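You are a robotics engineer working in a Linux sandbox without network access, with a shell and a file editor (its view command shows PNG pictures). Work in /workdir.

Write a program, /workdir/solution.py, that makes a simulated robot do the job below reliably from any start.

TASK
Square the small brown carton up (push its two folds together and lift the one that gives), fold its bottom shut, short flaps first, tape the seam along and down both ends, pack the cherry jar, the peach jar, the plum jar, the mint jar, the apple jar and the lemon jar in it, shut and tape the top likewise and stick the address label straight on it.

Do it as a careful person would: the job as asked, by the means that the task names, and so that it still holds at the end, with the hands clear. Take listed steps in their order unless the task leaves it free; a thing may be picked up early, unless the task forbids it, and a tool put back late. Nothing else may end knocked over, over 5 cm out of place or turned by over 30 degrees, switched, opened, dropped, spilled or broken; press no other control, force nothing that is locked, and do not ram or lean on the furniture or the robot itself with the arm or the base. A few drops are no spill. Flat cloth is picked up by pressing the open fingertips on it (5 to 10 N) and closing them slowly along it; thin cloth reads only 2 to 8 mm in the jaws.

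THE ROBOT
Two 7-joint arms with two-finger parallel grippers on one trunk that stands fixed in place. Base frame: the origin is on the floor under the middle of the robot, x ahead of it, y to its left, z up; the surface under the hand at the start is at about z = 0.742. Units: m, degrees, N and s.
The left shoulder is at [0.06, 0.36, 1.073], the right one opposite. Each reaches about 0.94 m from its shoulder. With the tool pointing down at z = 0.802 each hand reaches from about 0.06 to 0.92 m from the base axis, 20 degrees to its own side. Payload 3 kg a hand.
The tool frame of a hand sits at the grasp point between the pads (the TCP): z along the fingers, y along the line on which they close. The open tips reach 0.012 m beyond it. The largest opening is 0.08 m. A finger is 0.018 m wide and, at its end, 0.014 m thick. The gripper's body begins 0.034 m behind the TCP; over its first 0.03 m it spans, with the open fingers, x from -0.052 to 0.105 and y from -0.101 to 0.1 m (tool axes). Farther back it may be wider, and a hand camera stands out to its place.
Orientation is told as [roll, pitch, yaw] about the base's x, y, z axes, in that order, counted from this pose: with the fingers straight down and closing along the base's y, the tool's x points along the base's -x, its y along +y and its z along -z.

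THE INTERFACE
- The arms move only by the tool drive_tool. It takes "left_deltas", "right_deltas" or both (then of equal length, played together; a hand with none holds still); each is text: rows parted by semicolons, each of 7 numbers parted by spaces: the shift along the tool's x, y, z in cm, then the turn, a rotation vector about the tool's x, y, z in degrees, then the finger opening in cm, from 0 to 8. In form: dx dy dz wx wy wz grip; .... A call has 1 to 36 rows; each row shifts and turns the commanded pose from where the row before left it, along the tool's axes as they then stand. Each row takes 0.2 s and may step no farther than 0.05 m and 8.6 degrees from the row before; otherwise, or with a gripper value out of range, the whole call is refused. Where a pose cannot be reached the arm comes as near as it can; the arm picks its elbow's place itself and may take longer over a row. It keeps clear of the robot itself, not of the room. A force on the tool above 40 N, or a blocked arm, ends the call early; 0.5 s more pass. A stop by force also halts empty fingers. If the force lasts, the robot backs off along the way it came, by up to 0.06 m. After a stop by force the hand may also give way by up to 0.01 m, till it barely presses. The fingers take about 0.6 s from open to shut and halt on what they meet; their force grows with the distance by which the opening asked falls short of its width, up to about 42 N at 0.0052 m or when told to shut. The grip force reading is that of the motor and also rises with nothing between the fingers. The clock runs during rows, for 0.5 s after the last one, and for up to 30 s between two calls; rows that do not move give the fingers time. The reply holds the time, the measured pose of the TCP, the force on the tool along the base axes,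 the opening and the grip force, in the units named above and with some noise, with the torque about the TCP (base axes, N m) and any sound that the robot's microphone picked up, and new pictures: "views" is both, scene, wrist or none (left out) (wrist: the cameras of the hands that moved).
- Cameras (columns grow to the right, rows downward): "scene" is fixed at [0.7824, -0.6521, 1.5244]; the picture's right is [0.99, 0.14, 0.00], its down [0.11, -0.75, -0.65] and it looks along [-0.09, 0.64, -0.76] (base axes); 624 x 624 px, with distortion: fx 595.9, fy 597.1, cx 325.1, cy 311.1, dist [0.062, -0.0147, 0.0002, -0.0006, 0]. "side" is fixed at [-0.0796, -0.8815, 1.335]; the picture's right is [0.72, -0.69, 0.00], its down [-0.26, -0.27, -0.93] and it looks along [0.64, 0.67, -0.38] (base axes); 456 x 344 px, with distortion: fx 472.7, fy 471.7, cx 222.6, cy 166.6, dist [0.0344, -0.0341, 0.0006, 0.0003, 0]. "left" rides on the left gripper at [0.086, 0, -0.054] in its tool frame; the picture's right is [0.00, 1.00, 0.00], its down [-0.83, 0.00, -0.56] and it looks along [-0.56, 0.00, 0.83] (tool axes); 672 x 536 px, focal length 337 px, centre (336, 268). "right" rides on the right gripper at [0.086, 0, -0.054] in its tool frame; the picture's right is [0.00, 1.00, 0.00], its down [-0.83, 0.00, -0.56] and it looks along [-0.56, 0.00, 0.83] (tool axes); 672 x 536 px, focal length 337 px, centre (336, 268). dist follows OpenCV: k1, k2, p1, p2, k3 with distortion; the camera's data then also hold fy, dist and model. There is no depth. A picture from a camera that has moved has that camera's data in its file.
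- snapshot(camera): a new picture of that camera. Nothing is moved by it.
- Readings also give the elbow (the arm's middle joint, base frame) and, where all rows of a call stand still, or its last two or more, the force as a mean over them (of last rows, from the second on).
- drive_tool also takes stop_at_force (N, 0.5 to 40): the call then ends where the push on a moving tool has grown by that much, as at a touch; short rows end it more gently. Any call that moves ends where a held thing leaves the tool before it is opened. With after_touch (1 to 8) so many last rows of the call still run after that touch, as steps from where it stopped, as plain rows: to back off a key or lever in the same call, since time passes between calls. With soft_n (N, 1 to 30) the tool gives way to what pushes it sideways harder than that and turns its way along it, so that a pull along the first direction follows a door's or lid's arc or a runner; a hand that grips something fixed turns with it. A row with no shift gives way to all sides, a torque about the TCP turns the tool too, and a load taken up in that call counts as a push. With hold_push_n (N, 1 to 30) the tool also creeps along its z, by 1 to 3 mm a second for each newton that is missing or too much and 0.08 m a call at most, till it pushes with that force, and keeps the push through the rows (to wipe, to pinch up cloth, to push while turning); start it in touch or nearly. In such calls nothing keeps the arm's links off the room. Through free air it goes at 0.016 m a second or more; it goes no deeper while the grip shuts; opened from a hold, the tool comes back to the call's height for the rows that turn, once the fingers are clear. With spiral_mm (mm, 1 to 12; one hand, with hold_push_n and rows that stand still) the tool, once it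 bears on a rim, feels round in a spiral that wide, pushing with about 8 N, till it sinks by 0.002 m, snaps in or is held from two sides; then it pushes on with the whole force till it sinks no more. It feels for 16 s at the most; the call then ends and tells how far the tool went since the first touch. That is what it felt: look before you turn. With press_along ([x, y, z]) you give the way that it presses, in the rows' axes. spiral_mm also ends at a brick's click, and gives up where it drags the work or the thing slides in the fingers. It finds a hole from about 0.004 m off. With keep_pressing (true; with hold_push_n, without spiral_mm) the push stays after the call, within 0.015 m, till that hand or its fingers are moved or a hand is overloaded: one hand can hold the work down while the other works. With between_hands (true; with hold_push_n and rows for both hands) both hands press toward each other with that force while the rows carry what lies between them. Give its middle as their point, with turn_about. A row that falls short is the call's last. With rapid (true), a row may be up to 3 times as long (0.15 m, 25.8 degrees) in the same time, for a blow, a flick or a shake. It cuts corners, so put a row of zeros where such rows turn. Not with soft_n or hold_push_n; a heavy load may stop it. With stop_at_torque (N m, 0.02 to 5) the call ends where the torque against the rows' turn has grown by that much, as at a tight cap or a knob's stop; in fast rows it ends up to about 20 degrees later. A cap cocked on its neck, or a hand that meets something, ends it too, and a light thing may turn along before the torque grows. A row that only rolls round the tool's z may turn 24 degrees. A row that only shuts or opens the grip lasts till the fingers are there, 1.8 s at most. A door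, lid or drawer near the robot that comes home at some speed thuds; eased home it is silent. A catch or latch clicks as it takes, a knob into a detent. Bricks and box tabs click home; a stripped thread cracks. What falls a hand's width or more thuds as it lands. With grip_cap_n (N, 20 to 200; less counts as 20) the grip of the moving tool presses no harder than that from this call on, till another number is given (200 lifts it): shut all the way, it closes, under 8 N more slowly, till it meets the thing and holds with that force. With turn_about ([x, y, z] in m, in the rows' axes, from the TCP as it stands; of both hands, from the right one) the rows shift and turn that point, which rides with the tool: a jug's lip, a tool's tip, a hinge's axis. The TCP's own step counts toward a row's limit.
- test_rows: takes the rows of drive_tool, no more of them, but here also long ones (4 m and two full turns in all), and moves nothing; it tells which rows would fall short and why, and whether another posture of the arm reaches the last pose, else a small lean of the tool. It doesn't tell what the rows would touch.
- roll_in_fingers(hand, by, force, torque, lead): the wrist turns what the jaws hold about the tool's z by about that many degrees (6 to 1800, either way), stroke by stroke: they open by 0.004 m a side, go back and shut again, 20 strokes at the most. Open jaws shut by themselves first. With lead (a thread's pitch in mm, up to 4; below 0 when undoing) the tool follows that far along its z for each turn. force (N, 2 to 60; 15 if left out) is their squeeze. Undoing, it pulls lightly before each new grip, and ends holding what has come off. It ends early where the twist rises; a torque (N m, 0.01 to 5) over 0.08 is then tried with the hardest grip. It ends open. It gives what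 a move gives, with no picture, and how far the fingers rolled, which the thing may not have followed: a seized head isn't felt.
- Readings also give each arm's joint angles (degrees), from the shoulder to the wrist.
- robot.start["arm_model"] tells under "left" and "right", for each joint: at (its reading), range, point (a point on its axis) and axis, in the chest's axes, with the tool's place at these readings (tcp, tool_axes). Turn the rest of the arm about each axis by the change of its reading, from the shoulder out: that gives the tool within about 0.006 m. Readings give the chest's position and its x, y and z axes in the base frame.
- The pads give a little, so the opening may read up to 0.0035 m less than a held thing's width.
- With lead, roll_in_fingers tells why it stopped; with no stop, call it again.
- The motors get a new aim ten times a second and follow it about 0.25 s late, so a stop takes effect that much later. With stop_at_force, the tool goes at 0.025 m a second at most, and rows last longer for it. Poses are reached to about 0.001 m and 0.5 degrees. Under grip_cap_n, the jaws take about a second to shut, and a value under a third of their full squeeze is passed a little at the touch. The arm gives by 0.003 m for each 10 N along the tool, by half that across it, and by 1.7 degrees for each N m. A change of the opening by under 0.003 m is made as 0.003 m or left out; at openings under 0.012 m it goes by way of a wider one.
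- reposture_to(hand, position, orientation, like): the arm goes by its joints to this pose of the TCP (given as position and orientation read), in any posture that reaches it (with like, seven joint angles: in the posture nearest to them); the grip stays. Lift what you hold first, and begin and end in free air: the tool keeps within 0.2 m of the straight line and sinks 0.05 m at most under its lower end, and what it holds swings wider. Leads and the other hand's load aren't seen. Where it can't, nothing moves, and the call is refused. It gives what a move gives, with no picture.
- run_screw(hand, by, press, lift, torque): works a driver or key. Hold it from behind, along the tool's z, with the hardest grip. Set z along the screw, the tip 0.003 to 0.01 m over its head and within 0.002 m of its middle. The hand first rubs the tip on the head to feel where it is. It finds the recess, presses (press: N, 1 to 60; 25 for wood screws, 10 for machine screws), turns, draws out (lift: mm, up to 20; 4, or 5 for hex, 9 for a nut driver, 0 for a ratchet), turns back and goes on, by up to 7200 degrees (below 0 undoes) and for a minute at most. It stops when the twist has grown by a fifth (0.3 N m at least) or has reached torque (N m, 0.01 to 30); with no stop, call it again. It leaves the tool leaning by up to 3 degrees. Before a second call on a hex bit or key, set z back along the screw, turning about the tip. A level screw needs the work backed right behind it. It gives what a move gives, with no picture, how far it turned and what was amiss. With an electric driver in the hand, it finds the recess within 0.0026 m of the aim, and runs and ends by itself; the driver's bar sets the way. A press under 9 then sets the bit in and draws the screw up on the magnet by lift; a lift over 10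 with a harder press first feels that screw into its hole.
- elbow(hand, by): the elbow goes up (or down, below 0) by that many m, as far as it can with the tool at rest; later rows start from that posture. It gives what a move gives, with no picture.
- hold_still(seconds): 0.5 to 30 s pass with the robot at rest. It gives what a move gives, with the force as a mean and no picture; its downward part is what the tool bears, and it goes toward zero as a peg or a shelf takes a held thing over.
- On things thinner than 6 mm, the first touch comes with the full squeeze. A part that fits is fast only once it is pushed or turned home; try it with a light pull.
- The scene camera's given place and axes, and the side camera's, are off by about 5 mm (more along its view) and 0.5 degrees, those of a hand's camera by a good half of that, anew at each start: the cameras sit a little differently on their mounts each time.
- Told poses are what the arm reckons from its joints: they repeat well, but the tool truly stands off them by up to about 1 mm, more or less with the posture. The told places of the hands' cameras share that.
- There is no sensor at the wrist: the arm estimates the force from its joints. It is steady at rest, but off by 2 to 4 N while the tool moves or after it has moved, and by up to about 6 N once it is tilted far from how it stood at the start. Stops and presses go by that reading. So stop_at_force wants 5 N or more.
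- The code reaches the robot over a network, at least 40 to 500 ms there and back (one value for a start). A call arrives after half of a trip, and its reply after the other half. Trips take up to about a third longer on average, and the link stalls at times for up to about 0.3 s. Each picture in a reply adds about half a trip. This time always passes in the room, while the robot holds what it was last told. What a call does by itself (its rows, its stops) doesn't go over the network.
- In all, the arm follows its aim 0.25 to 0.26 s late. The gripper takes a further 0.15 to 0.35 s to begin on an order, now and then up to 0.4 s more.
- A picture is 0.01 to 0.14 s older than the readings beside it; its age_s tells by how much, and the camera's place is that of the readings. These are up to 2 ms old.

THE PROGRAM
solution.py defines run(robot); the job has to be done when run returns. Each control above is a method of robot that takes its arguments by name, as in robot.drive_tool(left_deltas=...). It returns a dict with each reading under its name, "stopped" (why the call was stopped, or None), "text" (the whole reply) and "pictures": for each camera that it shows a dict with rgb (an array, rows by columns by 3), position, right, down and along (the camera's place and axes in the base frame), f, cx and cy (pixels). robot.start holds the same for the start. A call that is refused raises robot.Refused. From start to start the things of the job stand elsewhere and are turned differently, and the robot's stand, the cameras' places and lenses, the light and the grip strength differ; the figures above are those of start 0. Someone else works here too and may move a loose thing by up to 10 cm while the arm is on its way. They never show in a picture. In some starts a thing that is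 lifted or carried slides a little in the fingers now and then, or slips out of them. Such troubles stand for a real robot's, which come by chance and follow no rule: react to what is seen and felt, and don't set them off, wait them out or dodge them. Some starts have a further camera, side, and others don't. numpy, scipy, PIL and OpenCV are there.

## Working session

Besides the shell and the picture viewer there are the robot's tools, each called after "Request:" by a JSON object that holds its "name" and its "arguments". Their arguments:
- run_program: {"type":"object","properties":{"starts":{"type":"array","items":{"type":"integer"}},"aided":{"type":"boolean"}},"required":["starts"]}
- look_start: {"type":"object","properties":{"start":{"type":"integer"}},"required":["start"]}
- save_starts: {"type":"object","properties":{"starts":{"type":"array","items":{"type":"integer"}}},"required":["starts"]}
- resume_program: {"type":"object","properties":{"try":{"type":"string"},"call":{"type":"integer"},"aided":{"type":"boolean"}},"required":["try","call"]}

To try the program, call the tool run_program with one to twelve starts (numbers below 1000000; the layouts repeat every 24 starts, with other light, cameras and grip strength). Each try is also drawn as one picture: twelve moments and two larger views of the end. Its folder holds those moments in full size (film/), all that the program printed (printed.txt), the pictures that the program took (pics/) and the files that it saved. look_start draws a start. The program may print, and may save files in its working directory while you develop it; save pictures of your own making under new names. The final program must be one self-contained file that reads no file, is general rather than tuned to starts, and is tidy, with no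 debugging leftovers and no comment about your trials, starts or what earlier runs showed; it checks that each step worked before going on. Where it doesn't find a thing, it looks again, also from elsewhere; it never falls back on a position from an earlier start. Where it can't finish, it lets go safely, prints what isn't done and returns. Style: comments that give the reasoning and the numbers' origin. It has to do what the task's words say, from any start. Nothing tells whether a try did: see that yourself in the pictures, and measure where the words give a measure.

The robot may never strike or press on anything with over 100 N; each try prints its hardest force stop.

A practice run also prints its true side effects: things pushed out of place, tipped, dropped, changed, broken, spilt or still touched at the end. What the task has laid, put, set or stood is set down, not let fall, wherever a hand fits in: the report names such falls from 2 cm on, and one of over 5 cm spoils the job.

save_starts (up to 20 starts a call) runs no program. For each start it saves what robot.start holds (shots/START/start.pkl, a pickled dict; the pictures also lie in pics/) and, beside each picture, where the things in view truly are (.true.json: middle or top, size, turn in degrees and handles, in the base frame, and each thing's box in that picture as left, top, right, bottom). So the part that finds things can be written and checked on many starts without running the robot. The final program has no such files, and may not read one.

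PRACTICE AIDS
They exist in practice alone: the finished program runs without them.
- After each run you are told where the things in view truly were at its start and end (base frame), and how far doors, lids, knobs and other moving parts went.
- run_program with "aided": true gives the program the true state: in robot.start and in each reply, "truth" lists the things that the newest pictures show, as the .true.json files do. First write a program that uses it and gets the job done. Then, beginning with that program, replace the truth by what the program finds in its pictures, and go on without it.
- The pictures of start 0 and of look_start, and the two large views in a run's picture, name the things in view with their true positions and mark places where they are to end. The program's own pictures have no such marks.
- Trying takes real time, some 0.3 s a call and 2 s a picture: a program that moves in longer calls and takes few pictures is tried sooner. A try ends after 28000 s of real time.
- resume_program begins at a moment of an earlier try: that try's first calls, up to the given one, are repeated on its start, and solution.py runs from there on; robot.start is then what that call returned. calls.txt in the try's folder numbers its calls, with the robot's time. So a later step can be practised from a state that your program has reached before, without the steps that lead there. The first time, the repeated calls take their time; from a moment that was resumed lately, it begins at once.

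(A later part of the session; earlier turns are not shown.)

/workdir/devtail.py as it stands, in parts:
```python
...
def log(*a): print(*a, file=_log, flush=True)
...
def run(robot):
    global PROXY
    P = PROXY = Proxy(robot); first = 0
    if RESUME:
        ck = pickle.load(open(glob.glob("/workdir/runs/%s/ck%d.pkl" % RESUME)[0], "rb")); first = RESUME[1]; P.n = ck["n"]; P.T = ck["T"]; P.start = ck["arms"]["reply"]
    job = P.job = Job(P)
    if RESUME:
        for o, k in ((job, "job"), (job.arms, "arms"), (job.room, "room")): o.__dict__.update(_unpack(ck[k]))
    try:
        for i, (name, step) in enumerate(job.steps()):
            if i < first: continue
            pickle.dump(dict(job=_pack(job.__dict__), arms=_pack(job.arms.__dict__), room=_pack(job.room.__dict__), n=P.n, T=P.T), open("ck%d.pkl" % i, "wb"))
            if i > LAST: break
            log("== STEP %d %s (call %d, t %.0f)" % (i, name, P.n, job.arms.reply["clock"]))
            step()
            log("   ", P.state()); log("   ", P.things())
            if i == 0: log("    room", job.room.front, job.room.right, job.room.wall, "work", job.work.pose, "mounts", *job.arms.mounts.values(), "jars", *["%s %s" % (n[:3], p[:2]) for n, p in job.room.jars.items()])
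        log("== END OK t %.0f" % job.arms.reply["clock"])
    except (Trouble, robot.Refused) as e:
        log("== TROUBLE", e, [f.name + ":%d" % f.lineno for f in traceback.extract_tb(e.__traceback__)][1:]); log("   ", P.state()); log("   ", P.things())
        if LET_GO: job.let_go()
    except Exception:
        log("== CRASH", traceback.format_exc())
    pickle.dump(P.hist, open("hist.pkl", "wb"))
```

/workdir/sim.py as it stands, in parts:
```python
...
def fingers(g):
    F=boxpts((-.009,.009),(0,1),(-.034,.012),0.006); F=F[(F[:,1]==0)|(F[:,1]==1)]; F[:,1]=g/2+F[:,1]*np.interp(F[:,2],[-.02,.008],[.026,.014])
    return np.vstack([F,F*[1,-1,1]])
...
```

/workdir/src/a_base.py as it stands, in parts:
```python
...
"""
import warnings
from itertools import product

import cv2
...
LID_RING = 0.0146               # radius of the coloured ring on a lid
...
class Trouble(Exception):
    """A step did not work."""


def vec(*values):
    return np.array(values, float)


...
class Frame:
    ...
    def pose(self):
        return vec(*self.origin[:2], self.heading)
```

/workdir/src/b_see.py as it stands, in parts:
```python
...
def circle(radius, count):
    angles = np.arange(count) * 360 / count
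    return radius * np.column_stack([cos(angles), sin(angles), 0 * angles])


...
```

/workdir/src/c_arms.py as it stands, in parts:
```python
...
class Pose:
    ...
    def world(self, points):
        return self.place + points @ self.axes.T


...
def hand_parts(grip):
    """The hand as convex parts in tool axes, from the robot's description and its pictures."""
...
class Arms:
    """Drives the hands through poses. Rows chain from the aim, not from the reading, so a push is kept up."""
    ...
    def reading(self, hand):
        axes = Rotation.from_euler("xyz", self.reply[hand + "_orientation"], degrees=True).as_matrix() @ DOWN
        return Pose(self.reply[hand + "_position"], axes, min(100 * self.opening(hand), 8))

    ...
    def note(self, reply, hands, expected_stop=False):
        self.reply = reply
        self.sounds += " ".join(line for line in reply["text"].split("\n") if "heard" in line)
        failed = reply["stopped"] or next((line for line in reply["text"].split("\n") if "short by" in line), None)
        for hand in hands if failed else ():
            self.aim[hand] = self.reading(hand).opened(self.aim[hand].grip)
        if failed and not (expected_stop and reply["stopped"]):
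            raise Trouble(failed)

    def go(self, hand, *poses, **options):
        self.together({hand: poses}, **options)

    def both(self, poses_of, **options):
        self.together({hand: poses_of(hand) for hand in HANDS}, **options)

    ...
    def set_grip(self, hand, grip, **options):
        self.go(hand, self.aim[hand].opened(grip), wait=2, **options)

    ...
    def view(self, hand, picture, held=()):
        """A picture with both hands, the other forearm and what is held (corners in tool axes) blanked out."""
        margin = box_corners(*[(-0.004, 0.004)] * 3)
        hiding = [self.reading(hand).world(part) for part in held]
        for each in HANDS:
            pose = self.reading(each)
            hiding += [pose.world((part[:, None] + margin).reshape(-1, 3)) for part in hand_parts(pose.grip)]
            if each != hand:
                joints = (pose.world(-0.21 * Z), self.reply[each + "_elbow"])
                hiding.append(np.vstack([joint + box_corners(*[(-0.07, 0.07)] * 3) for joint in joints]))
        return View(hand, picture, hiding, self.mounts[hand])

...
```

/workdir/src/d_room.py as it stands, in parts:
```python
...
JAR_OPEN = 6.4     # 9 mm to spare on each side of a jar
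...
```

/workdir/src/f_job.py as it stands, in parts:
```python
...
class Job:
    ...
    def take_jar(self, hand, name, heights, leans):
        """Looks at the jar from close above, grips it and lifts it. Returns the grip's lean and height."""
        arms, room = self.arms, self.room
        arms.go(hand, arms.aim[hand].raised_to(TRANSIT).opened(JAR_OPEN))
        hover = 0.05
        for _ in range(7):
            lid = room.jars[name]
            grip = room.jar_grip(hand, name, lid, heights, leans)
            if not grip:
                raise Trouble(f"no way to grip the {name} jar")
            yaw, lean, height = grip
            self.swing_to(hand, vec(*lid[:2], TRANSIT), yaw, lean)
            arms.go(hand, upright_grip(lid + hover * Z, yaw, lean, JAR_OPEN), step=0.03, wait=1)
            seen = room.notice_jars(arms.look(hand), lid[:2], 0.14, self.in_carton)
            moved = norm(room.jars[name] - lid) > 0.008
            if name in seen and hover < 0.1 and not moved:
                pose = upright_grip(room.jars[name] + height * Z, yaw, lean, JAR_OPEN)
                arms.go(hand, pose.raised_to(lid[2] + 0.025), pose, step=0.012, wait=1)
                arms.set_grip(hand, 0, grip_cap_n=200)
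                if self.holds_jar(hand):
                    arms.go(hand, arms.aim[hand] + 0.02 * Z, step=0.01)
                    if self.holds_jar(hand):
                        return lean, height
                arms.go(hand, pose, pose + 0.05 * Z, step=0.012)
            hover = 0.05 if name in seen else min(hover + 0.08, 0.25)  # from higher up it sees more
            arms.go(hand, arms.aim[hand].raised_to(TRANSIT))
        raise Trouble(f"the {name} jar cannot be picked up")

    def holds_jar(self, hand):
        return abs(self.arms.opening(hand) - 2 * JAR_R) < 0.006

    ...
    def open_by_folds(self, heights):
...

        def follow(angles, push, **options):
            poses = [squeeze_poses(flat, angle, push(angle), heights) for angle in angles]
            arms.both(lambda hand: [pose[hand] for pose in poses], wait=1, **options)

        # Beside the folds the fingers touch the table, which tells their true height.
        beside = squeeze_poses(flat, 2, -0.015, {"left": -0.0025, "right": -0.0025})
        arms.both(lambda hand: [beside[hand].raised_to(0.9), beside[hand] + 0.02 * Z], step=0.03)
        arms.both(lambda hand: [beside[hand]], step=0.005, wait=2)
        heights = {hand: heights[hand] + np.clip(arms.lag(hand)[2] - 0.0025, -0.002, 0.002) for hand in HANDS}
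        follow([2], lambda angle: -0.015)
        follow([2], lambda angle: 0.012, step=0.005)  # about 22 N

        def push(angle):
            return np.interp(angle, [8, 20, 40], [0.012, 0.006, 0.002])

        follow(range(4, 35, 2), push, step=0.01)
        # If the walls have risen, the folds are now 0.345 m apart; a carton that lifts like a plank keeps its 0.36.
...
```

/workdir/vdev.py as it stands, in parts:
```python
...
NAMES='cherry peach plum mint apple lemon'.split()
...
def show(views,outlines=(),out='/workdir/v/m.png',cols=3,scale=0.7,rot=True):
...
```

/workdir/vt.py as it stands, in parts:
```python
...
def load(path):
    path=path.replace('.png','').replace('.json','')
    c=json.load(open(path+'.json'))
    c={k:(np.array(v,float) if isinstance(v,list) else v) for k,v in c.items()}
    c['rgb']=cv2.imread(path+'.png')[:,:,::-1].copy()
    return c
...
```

```bash
cd /workdir; cat > L <<'E'
#!/bin/bash
# L RUNDIR [filter]: show log ; L -s RUN: summary of all starts of a run
if [ "$1" = -s ]; then for d in /workdir/runs/$2_*; do echo "# $(basename $d)"; grep -E "${3:-==}" $d/log.txt | tail -${4:-1} | cut -c1-${W:-230}; done; exit; fi
d=$(ls -d /workdir/runs/$1); shift; cut -c1-${W:-230} $d/log.txt | ${@:-cat}
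E
chmod +x L; ./L 052_start0 | head -75; tail -3 runs/052_start0/calls.txt | cut -c1-200
```

```text
== STEP 0 find the things (call 0, t 0)
  LOC survey:805 lying_outline 0.7161 -0.0318 0.3 [] share 0.45
      TRUTH box 0.7100 -0.0300 0.7480 psi -90.0 age 0 ctn [0.71, 0.045, 0.744] y-90.0 t0 lebo 0 frbo 0 ribo -0 babo 0 lewa 2 riwa 2
1 survey:808  |l 0.700,0.173,1.050 lag -0.2,-0.3,-0.2 F -2,1,-1 g80.0 q13,22,4,92,-2,66,17 |r 0.699,-0.277,1.049 lag -0.8,-0.5,-0.9 F 0,1,-0 g80.0 q3,18,4,98,-2,64,8 
4 survey:808  |l 0.681,0.173,1.049 lag 0.8,0.0,-0.6 F -1,0,-2 g80.0 q11,35,5,69,3,97,16 |r 0.680,-0.277,1.049 lag -0.2,-0.6,-0.6 F -0,1,-2 g80.0 q3,30,5,77,0,95,8 
7 survey:808  |l 0.700,0.218,1.040 lag 0.1,0.3,0.2 F -2,0,-2 g80.0 q5,23,14,92,-21,71,-65 |r 0.699,-0.322,1.040 lag -0.6,-0.5,0.3 F -0,0,-2 g80.0 q-4,19,13,98,-21,67,-73 
  LOC read_room:826 lying_outline 0.7105 -0.0302 -0.2 [] share 0.79
      TRUTH box 0.7100 -0.0300 0.7480 psi -90.0 age 0 ctn [0.71, 0.045, 0.744] y-90.0 t0 lebo 0 frbo 0 lewa 2 riwa 2 leto 0
  LOC read_room:827 gun_outline 0.6928 0.3200 10.1 [0.015] share 0.47
  LOC read_room:829 label_outline 0.7601 -0.3959 -0.1 [] share 0.97
  LOC read_room:830 leaflet_outline 0.8812 -0.0315 -0.1 [] share 0.90
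    TRUTH box 0.7100 -0.0300 0.7480 psi -90.0 age 0 ctn [0.71, 0.045, 0.744] y-90.0 t0 lebo 0 frbo 0 lewa 2 riwa 2 leto 0
    cherr 0.645,0.215,0.770 peach 0.736,0.180,0.770 plum  0.809,0.215,0.770 mint  0.636,-0.400,0.770 apple 0.667,-0.257,0.770 lemon 0.897,-0.303,0.770 addre 0.760,-0.395,0.817 y-90.0 t0 red t 0.670,0.316,0.771 y10.0 t0
    room 0.546 -0.477801164221616 0.5401988357783849 work [ 0.614  0.02  20.   ] mounts [ 0.0013  0.0007 -0.0065 -0.2431  0.2811 -0.2055] [ 0.001  -0.0033  0.0005  0.3566  0.2359 -0.0782] jars che [0.6455 0.215 ] pea [0.7364 0.179
== STEP 1 square the carton up (call 11, t 8)
12 take_jar:954  |l 0.700,0.219,1.040 lag 0.1,0.4,0.1 F -2,0,-2 g63.9 q5,23,14,92,-21,71,-65 
13 swing_to:949  |l 0.646,0.215,0.932 lag 0.3,0.3,0.1 F -0,2,2 g63.9 q7,19,7,115,-3,46,2 
14 take_jar:963  |l 0.646,0.215,0.849 lag 0.8,0.4,0.6 F 1,0,0 g63.9 q8,28,6,115,-5,37,3 
  JARS
16 take_jar:976  |l 0.645,0.215,0.932 lag -0.4,0.1,-0.1 F 0,1,-1 g63.9 q7,19,7,115,-3,46,2 
17 swing_to:949  |l 0.645,0.215,0.932 lag -0.0,0.1,0.0 F -0,1,-1 g63.9 q7,19,7,115,-3,47,2 
18 take_jar:963  |l 0.645,0.215,0.928 lag -0.1,0.1,0.3 F 0,1,1 g63.9 q7,20,7,115,-4,46,2 
  JARS che 0.0,-0.2
20 take_jar:976  |l 0.646,0.215,0.933 lag 0.1,0.2,0.6 F -0,1,-1 g63.9 q7,19,7,115,-3,47,2 
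21 swing_to:949  |l 0.645,0.215,0.933 lag 0.5,0.4,0.6 F -0,0,-1 g63.9 q7,19,7,115,-3,47,2 
22 take_jar:963  |l 0.645,0.215,0.848 lag 0.5,0.1,-0.0 F -1,1,-1 g63.9 q8,28,6,116,-5,37,3 
  JARS
24 take_jar:976  |l 0.645,0.215,0.932 lag -0.1,-0.1,0.3 F -1,2,-1 g63.9 q7,19,7,115,-3,46,2 
25 swing_to:949  |l 0.645,0.214,0.932 lag -0.1,-0.3,0.2 F -2,2,-0 g63.9 q7,19,7,115,-3,46,2 
26 take_jar:963  |l 0.645,0.215,0.928 lag -0.1,-0.2,0.0 F -1,2,0 g63.9 q7,20,7,115,-4,46,2 
  JARS che 0.2,-0.2
28 take_jar:976  |l 0.645,0.214,0.933 lag 0.2,-0.5,0.7 F -0,2,-2 g63.9 q7,19,7,115,-3,46,2 
29 swing_to:949  |l 0.646,0.215,0.932 lag 0.6,-0.1,0.4 F -1,2,-1 g63.9 q7,19,7,114,-3,47,2 
30 take_jar:963  |l 0.645,0.214,0.849 lag -0.0,-0.3,0.5 F -1,1,0 g63.9 q8,28,6,116,-5,37,3 
  JARS che 0.1,-0.6
32 take_jar:968  |l 0.645,0.214,0.791 lag -0.0,0.1,0.9 F -2,0,0 g63.9 q9,35,5,114,-6,31,4 
33 take_jar:969  |l 0.645,0.215,0.791 lag -0.1,0.2,0.8 F -2,0,0 g45.9 q8,35,5,114,-6,31,4 
34 take_jar:971  |l 0.645,0.215,0.811 lag 0.2,0.3,0.8 F -1,0,-2 g45.9 q8,32,6,115,-6,33,4 
35 set_aside:990  |l 0.645,0.215,0.880 lag -0.1,0.5,0.5 F -1,1,-2 g45.9 q8,24,7,116,-4,40,3 
36 swing_to:949  |l 0.591,0.263,0.881 lag -0.1,0.8,0.9 F 1,1,-2 g45.9 q5,16,6,130,-3,35,2 
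37 set_aside:993  |l 0.591,0.263,0.810 lag 0.2,0.7,0.3 F -1,0,-1 g45.9 q6,25,4,129,-4,26,3 
38 set_aside:994  |l 0.592,0.262,0.791 lag 0.8,0.1,0.9 F -0,1,1 g45.9 q6,28,4,128,-5,24,3 
39 set_aside:995  |l 0.591,0.263,0.790 lag 0.4,0.3,-0.2 F -1,1,0 g63.9 q6,28,4,128,-5,24,3 
40 set_aside:996  |l 0.591,0.263,0.933 lag 0.3,0.8,0.6 F -1,0,-2 g63.9 q4,10,6,129,-2,42,1 
41 withdraw:789  |l 0.591,0.263,0.981 lag -0.0,0.7,0.9 F 0,2,-2 g63.9 q4,5,6,127,-1,48,0 
42 withdraw:791 RP |l 0.520,0.320,1.069 lag 0.0,-0.1,-0.6 F 1,1,-0 g63.9 q4,-15,0,135,0,59,5 
43 take_jar:954  |r 0.700,-0.322,1.040 lag -0.2,-0.1,0.1 F -1,1,-3 g63.9 q-4,19,13,98,-21,67,-73 
44 swing_to:949  |r 0.667,-0.258,0.932 lag -0.6,-0.4,-0.2 F 0,1,-1 g63.9 q4,21,6,112,-3,47,10 
45 take_jar:963  |r 0.667,-0.258,0.848 lag -0.2,-0.1,-0.2 F 0,-1,-2 g63.9 q4,30,5,113,-4,38,10 
  JARS app 0.7,-0.4
47 take_jar:968  |r 0.668,-0.258,0.790 lag 0.0,-1.0,0.3 F -0,0,-2 g63.9 q5,36,4,111,-5,32,11 
48 take_jar:969  |r 0.668,-0.258,0.790 lag 0.0,-0.8,0.4 F -0,0,-2 g45.3 q5,36,4,111,-5,32,11 
49 take_jar:971  |r 0.667,-0.258,0.810 lag -0.3,-0.9,-0.3 F 1,0,-2 g45.3 q5,34,5,112,-5,34,10 
50 set_aside:990  |r 0.667,-0.258,0.880 lag -0.9,-0.7,0.0 F 1,0,-4 g45.0 q4,26,5,113,-4,42,10 
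51 swing_to:949  |r 0.590,-0.249,0.880 lag -0.6,-1.4,0.0 F -2,1,-2 g45.0 q4,16,8,129,-4,35,2 
52 set_aside:993  |r 0.591,-0.249,0.810 lag -0.3,-0.8,0.4 F -0,0,-2 g45.0 q5,25,6,128,-6,27,4 
53 set_aside:994  |r 0.591,-0.248,0.790 lag -0.3,-0.4,0.2 F 0,2,-1 g45.0 q5,28,6,128,-7,25,5 
54 set_aside:995  |r 0.591,-0.248,0.790 lag -0.3,-0.4,0.2 F 0,2,-1 g64.2 q5,28,6,128,-7,25,5 
55 set_aside:996  |r 0.591,-0.249,0.932 lag -0.2,-0.8,-0.1 F -1,1,-1 g64.2 q3,10,9,128,-2,42,1 
56 withdraw:789  |r 0.591,-0.248,0.980 lag -0.3,-0.6,-0.2 F -1,-0,-1 g64.2 q3,6,9,126,-1,49,1 
57 withdraw:791 RP |r 0.520,-0.280,1.071 lag -0.2,-0.2,0.5 F 1,1,-3 g64.2 q9,-14,1,134,0,60,10 
58 take_jar:954  |l 0.520,0.320,1.070 lag -0.2,0.4,0.4 F 0,3,-0 g63.9 q4,-15,0,135,0,60,5 
59 swing_to:949  |l 0.736,0.180,0.930 lag -0.6,0.3,-1.5 F -0,1,0 g63.9 q11,35,5,89,-4,56,2 
60 take_jar:963  |l 0.736,0.180,0.847 lag -0.4,0.4,-0.6 F -1,2,0 g63.9 q11,42,5,90,-4,48,2 
  JARS
62 take_jar:976  |l 0.736,0.181,0.931 lag -0.7,0.7,-0.6 F -1,2,-2 g63.9 q10,35,5,90,-4,56,2 
63 swing_to:949  |l 0.736,0.180,0.932 lag -0.5,0.5,-0.3 F -2,2,-1 g63.9 q11,35,5,89,-4,56,2 
64 take_jar:963  |l 0.736,0.180,0.927 lag -0.5,0.5,-0.9 F -2,2,0 g63.9 q11,35,5,90,-4,56,2 
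  JARS pea 0.3,-0.2 plu 0.5,-0.4
66 take_jar:976  |l 0.736,0.180,0.932 lag -0.6,0.5,-0.4 F -0,2,-2 g63.9 q11,35,5,89,-4,56,2 
67 swing_to:949  |l 0.736,0.180,0.931 lag -0.5,0.7,-0.5 F -0,2,-1 g63.9 q11,35,5,89,-4,56,2 
68 take_jar:963  |l 0.735,0.180,0.848 lag -1.3,0.2,-0.5 F 0,1,-0 g63.9 q11,42,5,90,-4,48,2 
  JARS
70 take_jar:976  |l 0.736,0.180,0.931 lag -0.6,0.7,-0.9 F -1,1,-1 g63.9 q11,35,5,90,-4,56,2 
71 swing_to:949  |l 0.736,0.180,0.931 lag -0.4,0.5,-0.7 F -1,1,-1 g63.9 q11,35,5,89,-4,56,2 
85 91.9 s snapshot
86 93.2 s drive_tool
87 93.3 s snapshot
```

```bash
cd /workdir; cat vdev.py; ls runs/052_start0/pics | head -50 | tr '\n' ' '; ./L -s 052; cat mont.py | head -30
```

```text
"""offline access to saved pictures as View objects"""
import sys,glob,json,pickle,cv2,numpy as np
def build(parts=None):
    return ''.join(open(f).read() for f in sorted(glob.glob('/workdir/src/*.py')))
exec(build())
np.set_printoptions(precision=4,suppress=True,linewidth=200)
def finger_hulls(p,R,g):
    F=np.array([(x,y,z) for x in(-.013,.013) for y,z in((-.004,.016),(.018,.016),(.03,-.02),(.03,-.05),(-.004,-.05))])
    return [p+((F+[0,g/2,0])*[1,s,1])@R.T for s in(1,-1)]
def loadv(path,g=0.08,mount=np.zeros(6)):
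    c=json.load(open(path+'.json')); c['rgb']=cv2.imread(path+'.png')[:,:,::-1].copy()
    A=np.column_stack([c['right'],c['down'],c['along']]); C=np.column_stack([(0,1,0),(-.827,0,-.563),(-.563,0,.827)]); R=A@np.linalg.inv(C); p=np.array(c['position'])-R@(0.086,0,-0.054)
    return View(path.split('_')[-1],c,finger_hulls(p,R,g),mount)
def survey(s):
    d=glob.glob(f'/workdir/runs/051_start{s}')[0]
    return [loadv(f[:-4]) for f in sorted(glob.glob(d+'/pics/*t.png'))],pickle.load(open(d+'/truth.pkl','rb'))
NAMES='cherry peach plum mint apple lemon'.split()
from mont import mont
def show(views,outlines=(),out='/workdir/v/m.png',cols=3,scale=0.7,rot=True):
    ims=[]
    for v in views:
        m=np.ascontiguousarray(np.nan_to_num(v.rgb,nan=60).astype(np.uint8)[...,::-1])
        for P in outlines:
            for u in v.pixels(P): cv2.circle(m,(int(np.clip(u[0],-99,999)),int(np.clip(u[1],-99,999))),1,(255,255,0),-1)
        ims.append(m)
    mont(ims,out,cols=cols,scale=scale,rot=rot)
000_left.json 000_left.png 000_right.json 000_right.png 000_scene.json 000_scene.png 000_side.json 000_side.png 002_left.json 002_left.png 003_right.json 003_right.png 005_left.json 005_left.png 006_right.json 006_right.png 009_left.json 009_left.png 010_right.json 010_right.png 011_scene.json 011_scene.png 012_scene.json 012_scene.png 017_left.json 017_left.png 021_left.json 021_left.png 026_left.json 026_left.png 030_left.json 030_left.png 035_left.json 035_left.png 054_right.json 054_right.png 072_left.json 072_left.png 077_left.json 077_left.png 082_left.json 082_left.png 086_left.json 086_left.png 091_left.json 091_left.png 095_left.json 095_left.png 100_left.json 100_left.png # 052_start0
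== TROUBLE the peach jar cannot be picked up ['square_up:1006', 'clear_the_table:924', 'set_aside:987', 'take_jar:977']
# 052_start1
== TROUBLE stopped in row 5 (left hand): the force on the tool passed its limit at 40 N (the readings are from after the stop); the commanded pose is now the measured one ['square_up:1010', 'open_by_folds:1026', 'both:522', 'toget
# 052_start7
== TROUBLE stopped in row 2 (right hand): the held thing left the tool; the commanded pose is now the measured one ['square_up:1006', 'clear_the_table:924', 'set_aside:987', 'take_jar:971', 'go:519', 'together:543', 'note:516']
import sys,cv2,numpy as np,os
def mont(files,out,cols=3,scale=1.0,rot=False):
    ims=[]
    for f in files:
        m=cv2.imread(f) if isinstance(f,str) else f
        if rot: m=cv2.rotate(m,cv2.ROTATE_180)
        if scale!=1: m=cv2.resize(m,None,fx=scale,fy=scale,interpolation=cv2.INTER_AREA if scale<1 else cv2.INTER_CUBIC)
        m=m.copy()
        if isinstance(f,str): cv2.putText(m,os.path.basename(f)[:-4],(4,16),0,0.55,(0,255,255),2)
        ims.append(m)
    H=max(m.shape[0] for m in ims);W=max(m.shape[1] for m in ims)
    ims=[cv2.copyMakeBorder(m,0,H-m.shape[0],0,W-m.shape[1],0) for m in ims]
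    while len(ims)%cols: ims.append(np.zeros_like(ims[0]))
    cv2.imwrite(out,np.vstack([np.hstack(ims[i:i+cols]) for i in range(0,len(ims),cols)]))
if __name__=='__main__':
    import argparse
    a=argparse.ArgumentParser();a.add_argument('files',nargs='+');a.add_argument('-o',default='/workdir/v/m.png');a.add_argument('-c',type=int,default=3);a.add_argument('-s',type=float,default=1);a.add_argument('-r',action='store_true')
    a=a.parse_args();mont(a.files,a.o,a.c,a.s,a.r)
```

```bash
cd /workdir; cat >> vdev.py <<'E'
def unpack(o):
    if isinstance(o,tuple) and o and isinstance(o[0],str): return {"F":Frame,"P":Pose}[o[0]](*o[1:])
    if isinstance(o,dict): return {k:unpack(v) for k,v in o.items()}
    return o
def ckpt(run,i=None):
    f=sorted(glob.glob(f'/workdir/runs/{run}/ck*.pkl'),key=lambda f:int(f.split('ck')[-1][:-4]))[-1] if i is None else f'/workdir/runs/{run}/ck{i}.pkl'
    return unpack(pickle.load(open(f,'rb')))
def hist(run,mounts=None):
    """{call: View} with .T truth"""
    H=pickle.load(open(f'/workdir/runs/{run}/hist.pkl','rb')); files=[f for f in sorted(glob.glob(f'/workdir/runs/{run}/pics/*t.png')) if not f.split('/')[-1].startswith('000')][-len(H):]
    mounts=mounts or ckpt(run)['arms']['mounts']; out={}
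    for (n,cam,rep,T),f in zip(H,files):
        assert f.endswith(cam+'.png')
        c=json.load(open(f[:-4]+'.json')); c['rgb']=cv2.imread(f)[:,:,::-1].copy()
        class R: start=rep
        A=Arms(R); A.mounts=mounts; v=out[n]=A.view(cam,c); v.T=T; v.file=f; v.arms=A
    return out
E
cat > t1.py <<'E'
from vdev import *
V=hist('052_start0')
vs=[V[n] for n in (15,19,61,46)]
show(vs,[np.array(V[15].T[k+' jar']['centre'])+[0,0,.028]+circle(LID_RING,16) for k in NAMES],cols=2,scale=1)
E
python3 t1.py; tail -4 runs/052_start0/log.txt | cut -c1-100
```

```text
86 take_jar:976  |l 0.736,0.180,0.931 lag -0.7,0.9,-1.4 F -0,0,-1 g63.9 q11,35,5,90,-4,56,2 
== TROUBLE the peach jar cannot be picked up ['square_up:1006', 'clear_the_table:924', 'set_aside:98
    TRUTH box 0.7100 -0.0300 0.7480 psi -90.0 age 29 ctn [0.71, 0.045, 0.744] y-90.0 t0 lebo 0 frbo 
    cherr 0.591,0.262,0.770 peach 0.736,0.180,0.770 plum  0.809,0.215,0.770 mint  0.636,-0.400,0.770
```

View /workdir/v/m.png

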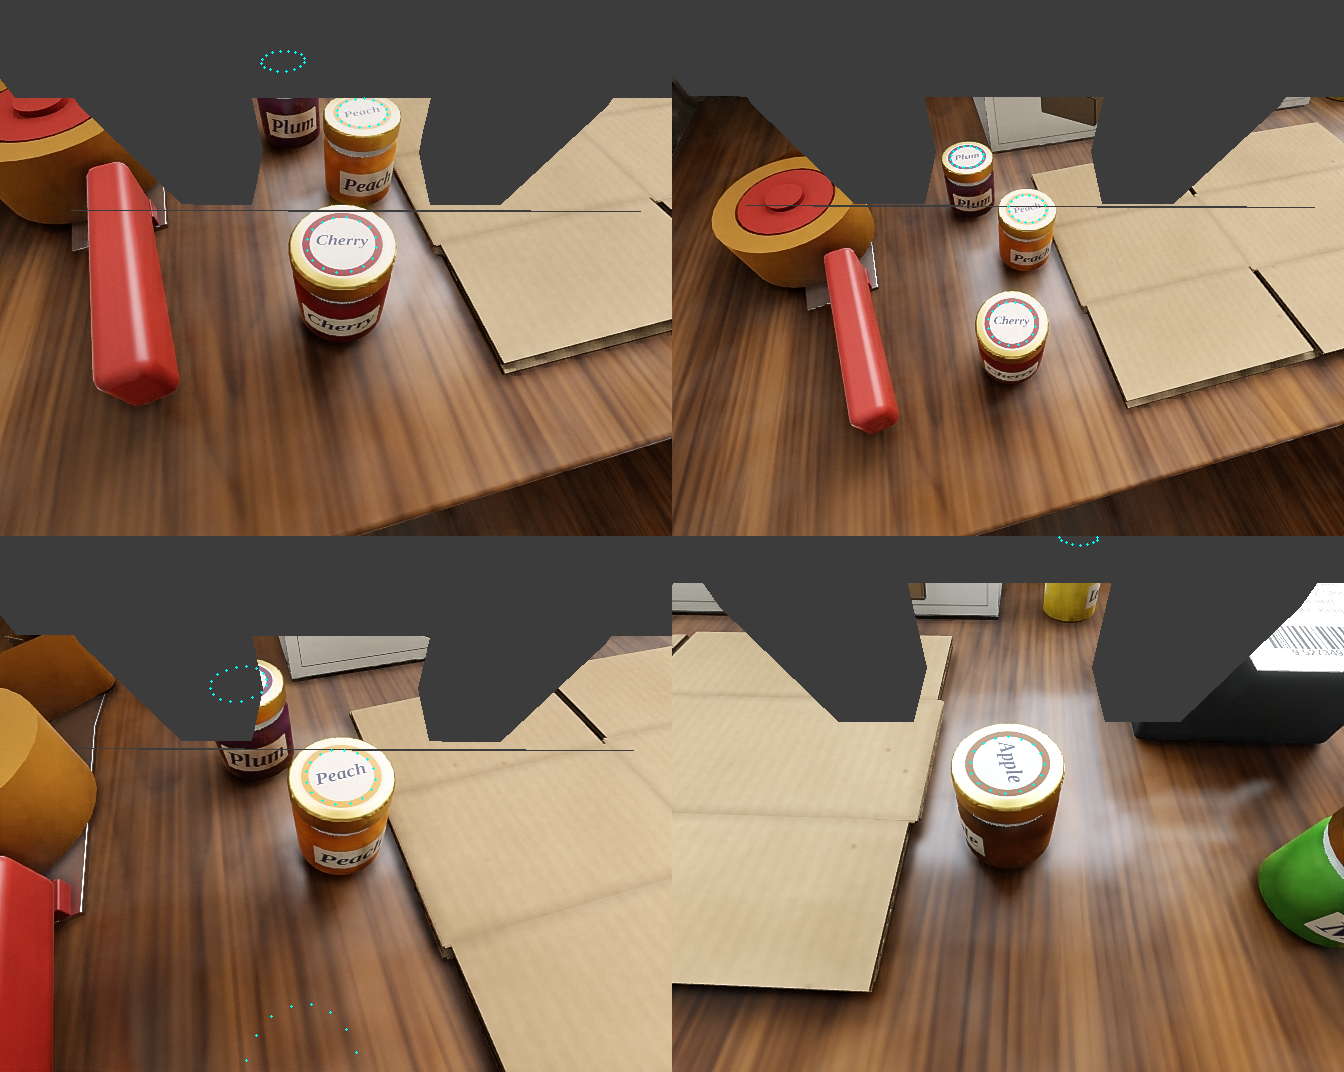

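```bash
cd /workdir; ./L 052_start1 tail -n +14 | grep -v "take_jar\|swing_to\|set_aside\|withdraw"; ./L 052_start7 tail -12;  ./L 052_start7 grep -E "LOC|room|JARS"
```

```text
    room 0.548 -0.32581226126383767 0.6901877387361632 work [ 0.616  0.04  20.   ] mounts [0.0004 0.0007 0.0017 0.1081 0.0359 0.0073] [0.0013 0.0041 0.0006 0.0049 0.1032 0.0425] jars che [0.6253 0.3643] pea [0.7199 0.3831] plu [0.
== STEP 1 square the carton up (call 11, t 8)
  JARS che 0.2,1.4 pea 0.0,1.1
  JARS pea -0.1,0.8
  JARS lem 1.3,0.9
53 look_at_lying:862  |l 0.520,0.340,1.070 lag 0.0,0.1,0.2 F 0,1,-1 g63.7 q3,-15,-0,135,-0,60,3 |r 0.593,-0.216,0.932 lag -0.3,0.1,0.4 F 1,1,-0 g64.5 q-50,42,65,111,-11,67,-115 
54 look_at_lying:863  |l 0.626,0.244,0.982 lag 0.1,0.9,0.0 F 1,-1,1 g79.7 q8,11,3,118,-0,51,-65 |r 0.699,-0.068,0.983 lag -0.6,0.1,1.0 F 0,0,-0 g79.9 q-5,35,33,89,-4,58,11 
  JARS app 1.4,1.1
  LOC find_lying:852 lying_outline 0.6602 0.0968 13.3 [3.] share 0.70
      TRUTH box 0.6590 0.0965 0.7480 psi -76.8 age 0 ctn [0.642, 0.169, 0.744] y-77.0 t0 ribo -0 lebo 0 riwa 2 bawa 178 lewa 2 leto 0 rito -0
58 open_by_folds:1025  |l 0.613,0.295,0.771 lag 0.4,-0.7,0.1 F 2,-0,0 g0.0 q3,32,4,125,5,22,-76 |r 0.697,-0.058,0.783 lag 0.0,0.6,2.1 F 0,1,0 g79.9 q0,54,27,90,-10,40,11 
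59 open_by_folds:1026  |l 0.613,0.296,0.755 lag -0.1,-0.3,4.0 F 0,-0,2 g9.7 q3,34,4,124,5,20,-76 |r 0.698,-0.059,0.768 lag 0.5,-0.2,7.1 F 0,2,1 g79.9 q1,55,26,89,-10,39,11 STOP stopped in row 5 (left hand): the force on the tool p
== TROUBLE stopped in row 5 (left hand): the force on the tool passed its limit at 40 N (the readings are from after the stop); the commanded pose is now the measured one ['square_up:1010', 'open_by_folds:1026', 'both:522', 'toget
    TRUTH box 0.6590 0.0965 0.7480 psi -76.8 age 1 ctn [0.642, 0.169, 0.744] y-77.0 t0 ribo -0 babo 0 lebo 0 riwa 2 bawa 178 lewa 2 leto 0 rito -0 bato 0
    cherr 0.592,0.474,0.770 peach 0.593,0.545,0.770 plum  0.796,0.363,0.770 mint  0.663,-0.207,0.770 apple 0.765,-0.108,0.770 lemon 0.593,-0.216,0.770 addre 0.760,-0.245,0.817 y-90.0 t0 red t 0.712,0.483,0.771 y8.0 t0
68 withdraw:789  |l 0.588,0.376,0.980 lag -0.7,1.4,0.1 F 1,-1,-1 g64.0 q5,3,-7,129,0,48,37 
69 withdraw:791 RP |l 0.520,0.330,1.070 lag -0.2,0.2,0.3 F 1,-0,-1 g64.0 q4,-15,-0,135,-0,60,4 
70 take_jar:954  |r 0.520,-0.270,1.070 lag 0.1,0.0,0.0 F -0,0,-0 g64.0 q10,-13,0,134,0,60,11 
71 swing_to:949  |r 0.897,-0.190,0.932 lag -0.4,0.4,0.5 F -0,-1,1 g64.0 q16,59,-4,53,-11,48,39 
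72 take_jar:963  |r 0.897,-0.191,0.847 lag -0.2,-0.2,-0.8 F 1,-2,1 g64.0 q16,67,-5,51,-12,42,41 
  JARS min 0.4,-0.9
74 take_jar:968  |r 0.900,-0.192,0.801 lag -0.7,-0.1,-0.5 F 0,-0,2 g64.0 q15,75,-6,44,-12,41,41 
75 take_jar:969  |r 0.900,-0.192,0.801 lag -0.7,-0.0,-0.6 F 0,-0,1 g44.9 q16,75,-6,44,-12,41,41 
76 take_jar:971  |r 0.900,-0.192,0.822 lag -0.2,-0.1,-0.5 F 1,-2,1 g34.7 q16,72,-6,47,-12,42,40 STOP stopped in row 2 (right hand): the held thing left the tool; the commanded pose is now the measured one
== TROUBLE stopped in row 2 (right hand): the held thing left the tool; the commanded pose is now the measured one ['square_up:1006', 'clear_the_table:924', 'set_aside:987', 'take_jar:971', 'go:519', 'together:543', 'note:516']
    TRUTH box 0.7320 0.1145 0.7480 psi 80.7 age 7 ctn [0.744, 0.189, 0.744] y-99.0 t0 lebo 0 frbo 0 ribo -0 riwa 2 babo 0 bawa 178 rito -0 bato 0
    cherr 0.590,0.234,0.770 peach 0.589,0.305,0.770 plum  0.589,0.376,0.770 mint  0.900,-0.192,0.770 apple 0.590,-0.225,0.770 lemon 0.687,-0.248,0.770 addre 0.767,-0.250,0.817 y-87.0 t0 red t 0.734,0.477,0.771 y2.0 t0
  LOC survey:805 lying_outline 0.7337 0.1147 -10.1 [] share 0.62
  LOC read_room:826 lying_outline 0.7311 0.1148 -9.5 [] share 0.65
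  LOC read_room:827 gun_outline 0.7322 0.4774 1.4 [0.016] share 0.73
  LOC read_room:829 label_outline 0.7644 -0.2499 2.6 [] share 0.97
  LOC read_room:830 leaflet_outline 0.8798 0.1189 -0.2 [] share 0.89
    room 0.544 -0.32529382857174727 0.6867061714282536 work [ 0.612  0.03  20.   ] mounts [ 0.0009 -0.0008  0.0015 -0.0508  0.0432  0.0292] [-0.0001 -0.0009 -0.0024 -0.1085  0.054  -0.2017] jars che [0.6492 0.3758] pea [0.7277 0.3
  JARS che -0.4,-0.5
  JARS app -0.9,-1.1
  JARS plu -0.6,-1.0 pea -0.8,-0.2
  JARS plu -0.1,-0.6
  JARS min 0.4,-0.9
```

```bash
cd /workdir; ls runs/052_start1/film runs/052_start1/pics | tr '\n' ' ' | cut -c1-900; grep -n "" runs/052_start1/calls.txt | tail -3; cat crop.py | head -20; grep -h "STOP\|stopped" runs/0[0-4]*/log.txt | cut -c1-200 | head -20
```

```text
runs/052_start1/film: 00_0s.png 01_10s.png 02_11s.png 03_22s.png 04_34s.png 05_40s.png 06_53s.png 07_61s.png 08_73s.png 09_84s.png 10_85s.png 11_89s.png  runs/052_start1/pics: 000_left.json 000_left.png 000_right.json 000_right.png 000_scene.json 000_scene.png 000_side.json 000_side.png 002_left.json 002_left.png 003_right.json 003_right.png 005_left.json 005_left.png 006_right.json 006_right.png 009_left.json 009_left.png 010_right.json 010_right.png 011_scene.json 011_scene.png 012_scene.json 012_scene.png 017_left.json 017_left.png 033_left.json 033_left.png 052_right.json 052_right.png 068_left.json 068_left.png 069_right.json 069_right.png 070_scene.json 070_scene.png 073_scene.json 073_scene.png 
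58:58 87.7 s drive_tool
59:59 89.2 s drive_tool
60:60 89.3 s snapshot
import sys,cv2,glob,numpy as np
from mont import mont
# crop.py N [scale]: last N scene/side pictures of newest run, cropped round the carton
d=sorted(glob.glob('/workdir/runs/*'))[-1]; n=int(sys.argv[1]); s=float(sys.argv[2]) if len(sys.argv)>2 else 1.4
ims=[]
for f in sorted(glob.glob(d+'/pics/*.png'))[-n:]:
    m=cv2.imread(f)
    if 'scene' in f: m=m[110:390,130:490]
    elif 'side' in f: m=cv2.resize(m[50:236,60:300],(360,280),interpolation=cv2.INTER_CUBIC)
    else: m=cv2.resize(cv2.rotate(m,cv2.ROTATE_180),(360,280),interpolation=cv2.INTER_AREA)
    m=cv2.resize(m,None,fx=s,fy=s,interpolation=cv2.INTER_CUBIC); cv2.putText(m,f.split('/')[-1][:-4],(4,16),0,0.55,(0,255,255),2); ims.append(m)
mont(ims,'/workdir/v/m.png',cols=min(len(ims),int(sys.argv[3]) if len(sys.argv)>3 else 2))
   l [0.6423, 0.2202, 0.7562] [0.1, 8.7, -88.8] F [-0.9, 0.1, -0.8] T [0.26, 0.06, 0.02] g 0.0499 0.0 [10, 40, 5, 111, -21, 33, -57] stopped in row 3 (left hand): the force on the tool passed its limi
   r [0.65, -0.1472, 0.8188] [0.0, 8.3, 91.1] F [-1.5, -0.8, -0.2] T [0.2, -0.04, 0.07] g 0.0499 0.1 [11, 36, 11, 106, -21, 43, -55] stopped in row 3 (left hand): the force on the tool passed its limi
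   l [0.6739, 0.2082, 0.7911] [0.0, 0.2, 0.0] F [-1.3, -1.4, -1.8] T [0.47, 0.14, -0.12] g 0.0799 0.1 [-9, 42, 24, 106, -26, 38, 30] stopped in row 4 (left hand): the force on the tool passed its limi
   r [0.6739, -0.1435, 0.7909] [0.0, 0.6, 0.1] F [-0.2, -0.5, -1.2] T [0.25, 0.13, 0.06] g 0.0799 0.0 [-3, 44, 24, 101, -26, 40, 35] stopped in row 4 (left hand): the force on the tool passed its limi
   l [0.534, 0.0549, 0.8073] [0.2, -16.8, 0.1] F [-1.3, -0.3, 0.0] T [-0.18, 0.04, 0.24] g 0.0496 0.1 [54, 28, -20, 132, -8, 7, 45] stopped in row 12 (right hand): the force on the tool passed its lim
   r [0.6599, -0.2296, 0.8102] [0.1, 0.1, 88.4] F [-3.3, 1.3, 0.4] T [-0.05, -0.32, 0.06] g 0.0146 0.0 [2, 34, 10, 112, -11, 35, -69] stopped in row 12 (right hand): the force on the tool passed its l
   l [0.533, 0.0535, 0.7888] [0.3, -16.7, 0.0] F [-0.1, -0.8, -0.9] T [0.06, 0.0, 0.23] g 0.0496 0.1 [53, 31, -19, 132, -7, 6, 45] stopped in row 3 (right hand): the force on the tool passed its limit
   r [0.6659, -0.2251, 0.8109] [-1.2, 0.3, 89.0] F [-2.1, 0.7, -3.7] T [-0.2, -0.05, 0.0] g 0.0146 0.0 [3, 34, 10, 112, -12, 34, -68] stopped in row 3 (right hand): the force on the tool passed its li
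   r [0.6587, -0.1963, 0.8539] [-0.6, 1.2, 89.6] F [-0.9, 1.2, -2.5] T [-0.19, -0.06, 0.02] g 0.0152 0.1 [-3, 31, 19, 111, -17, 40, -63] stopped in row 6 (left hand): the force on the tool passed its 
   l [0.5488, 0.0877, 0.7641] [0.8, -1.6, -33.8] F [0.0, 0.9, -1.1] T [-0.11, 0.05, 0.22] g 0.0059 0.0 [21, 34, 7, 124, -12, 21, 4] stopped in row 6 (left hand): the force on the tool passed its limit
   l [0.6761, 0.2021, 0.8169] [-0.2, -26.4, -90.5] F [1.0, 1.7, 0.2] T [-0.09, 0.04, -0.04] g 0.0 32.4 [-28, 45, 40, 110, -1, 31, -87] stopped in row 3 (left hand): the arm was blocked (forearm on som
   l [0.7748, 0.0185, 0.9944] [25.4, 1.6, -175.7] F [0.9, 0.6, 8.2] T [0.0, 0.09, 0.08] g 0.0 0.2 [-8, 53, 46, 70, -16, 55, -148] stopped in row 1 (left hand): the force on the tool passed its limit a
   r [0.5048, -0.0118, 0.9657] [10.1, -19.9, 4.2] F [-1.6, 2.0, -2.0] T [-0.23, -0.35, -0.12] g 0.0003 0.0 [6, 6, 31, 138, -16, 16, 45] stopped in row 1 (left hand): the force on the tool passed its l
   l [0.7629, 0.0136, 0.9958] [22.6, 2.2, -175.7] F [0.4, 2.8, 7.3] T [-0.06, -0.04, 0.03] g 0.0 0.1 [-17, 64, 68, 71, -44, 62, -135] stopped in row 3 (right hand): the force on the tool passed its li
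   r [0.5213, -0.0118, 0.955] [9.4, -20.1, 4.2] F [-2.2, -0.2, 0.6] T [-0.21, -0.2, -0.08] g 0.0003 0.0 [7, 9, 28, 135, -22, 16, 49] stopped in row 3 (right hand): the force on the tool passed its lim
   l [0.6542, 0.1248, 1.0621] [14.2, -21.9, -122.6] F [-0.9, 1.0, 0.1] T [0.02, 0.1, 0.17] g 0.0 29.5 [-48, 34, 74, 108, -11, 52, -94] stopped in row 9 (left hand): the arm was blocked; the commanded 
   r [0.6201, -0.0329, 1.0344] [-0.5, -9.2, 62.3] F [-2.5, -2.4, -2.0] T [0.21, -0.14, -0.02] g 0.08 0.1 [-4, 18, 36, 106, -8, 51, -27] stopped in row 9 (left hand): the arm was blocked; the commanded
   r [0.6196, -0.032, 1.0355] [-0.6, -9.3, 62.3] F [-1.6, -1.3, -0.1] T [0.05, -0.16, -0.01] g 0.08 0.0 [-3, 18, 36, 106, -8, 51, -27] stopped in row 1 (left hand): the arm was blocked; the commanded 
   l [0.6522, 0.1251, 1.0599] [13.8, -22.2, -121.0] F [0.1, 0.5, -0.2] T [-0.13, 0.06, 0.04] g 0.0 29.6 [-49, 34, 74, 109, -11, 51, -92] stopped in row 2 (left hand): the arm was blocked; the commande
   l [0.6498, 0.1247, 1.0549] [13.2, -22.7, -119.6] F [0.2, 1.3, 0.0] T [-0.06, -0.03, -0.03] g 0.0 29.1 [-49, 33, 74, 110, -10, 50, -91] stopped in row 2 (left hand): the arm was blocked; the command
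```

```bash
cd /workdir; cat > ed.py <<'E'
"""ed(file_prefix, old, new): exact unique replace in src"""
import glob
def ed(p,old,new):
    f=glob.glob(f'/workdir/src/{p}*.py')[0] if len(p)<3 else '/workdir/'+p; s=open(f).read()
    assert s.count(old)==1,(s.count(old),old); open(f,'w').write(s.replace(old,new))
E
python3 - <<'E'
from ed import ed
ed('c','''            pose = self.reading(each)
            hiding += [pose.world((part[:, None] + margin).reshape(-1, 3)) for part in hand_parts(pose.grip)]
''','''            pose = self.reading(each)
            parts = hand_parts(pose.grip)[:5 if each == hand else None]  # the rest lies behind its own camera
            hiding += [pose.world((part[:, None] + margin).reshape(-1, 3)) for part in parts]
''')
ed('a','''    """A step did not work."""
''','''    """A step did not work."""


class Slipped(Trouble):
    """A held thing left the fingers."""
''')
ed('c','''            raise Trouble(failed)
''','''            raise (Slipped if "left the tool" in failed else Trouble)(failed)
''')
ed('a','import warnings\n','import warnings\nfrom contextlib import suppress\n')
ed('f','''                if self.holds_jar(hand):
                    arms.go(hand, arms.aim[hand] + 0.02 * Z, step=0.01)
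                    if self.holds_jar(hand):
                        return lean, height
''','''                with suppress(Slipped):
                    if self.holds_jar(hand):
                        arms.go(hand, arms.aim[hand] + 0.02 * Z, step=0.01)
                    if self.holds_jar(hand):
                        return lean, height
                arms.set_grip(hand, JAR_OPEN)
''')
ed('f','''                arms.go(hand, pose, pose + 0.05 * Z, step=0.012)
            hover = 0.05 if''','''                arms.go(hand, pose + 0.05 * Z, step=0.012)
            hover = 0.06 if''')
ed('f','        hover = 0.05\n','        hover = 0.06\n')
ed('f','''        arms.both(lambda hand: [beside[hand]], step=0.005, wait=2)
''','''        arms.both(lambda hand: [beside[hand] + 0.005 * Z], step=0.005, wait=1)
        arms.both(lambda hand: [beside[hand]], step=0.0005, wait=2)  # the hard top takes no faster touch
''')
ed('devtail.py','''log("== TROUBLE", e,''','''log("== TROUBLE", str(e)[:110],''')
E
./mk 3
```

```text
(no output)
```

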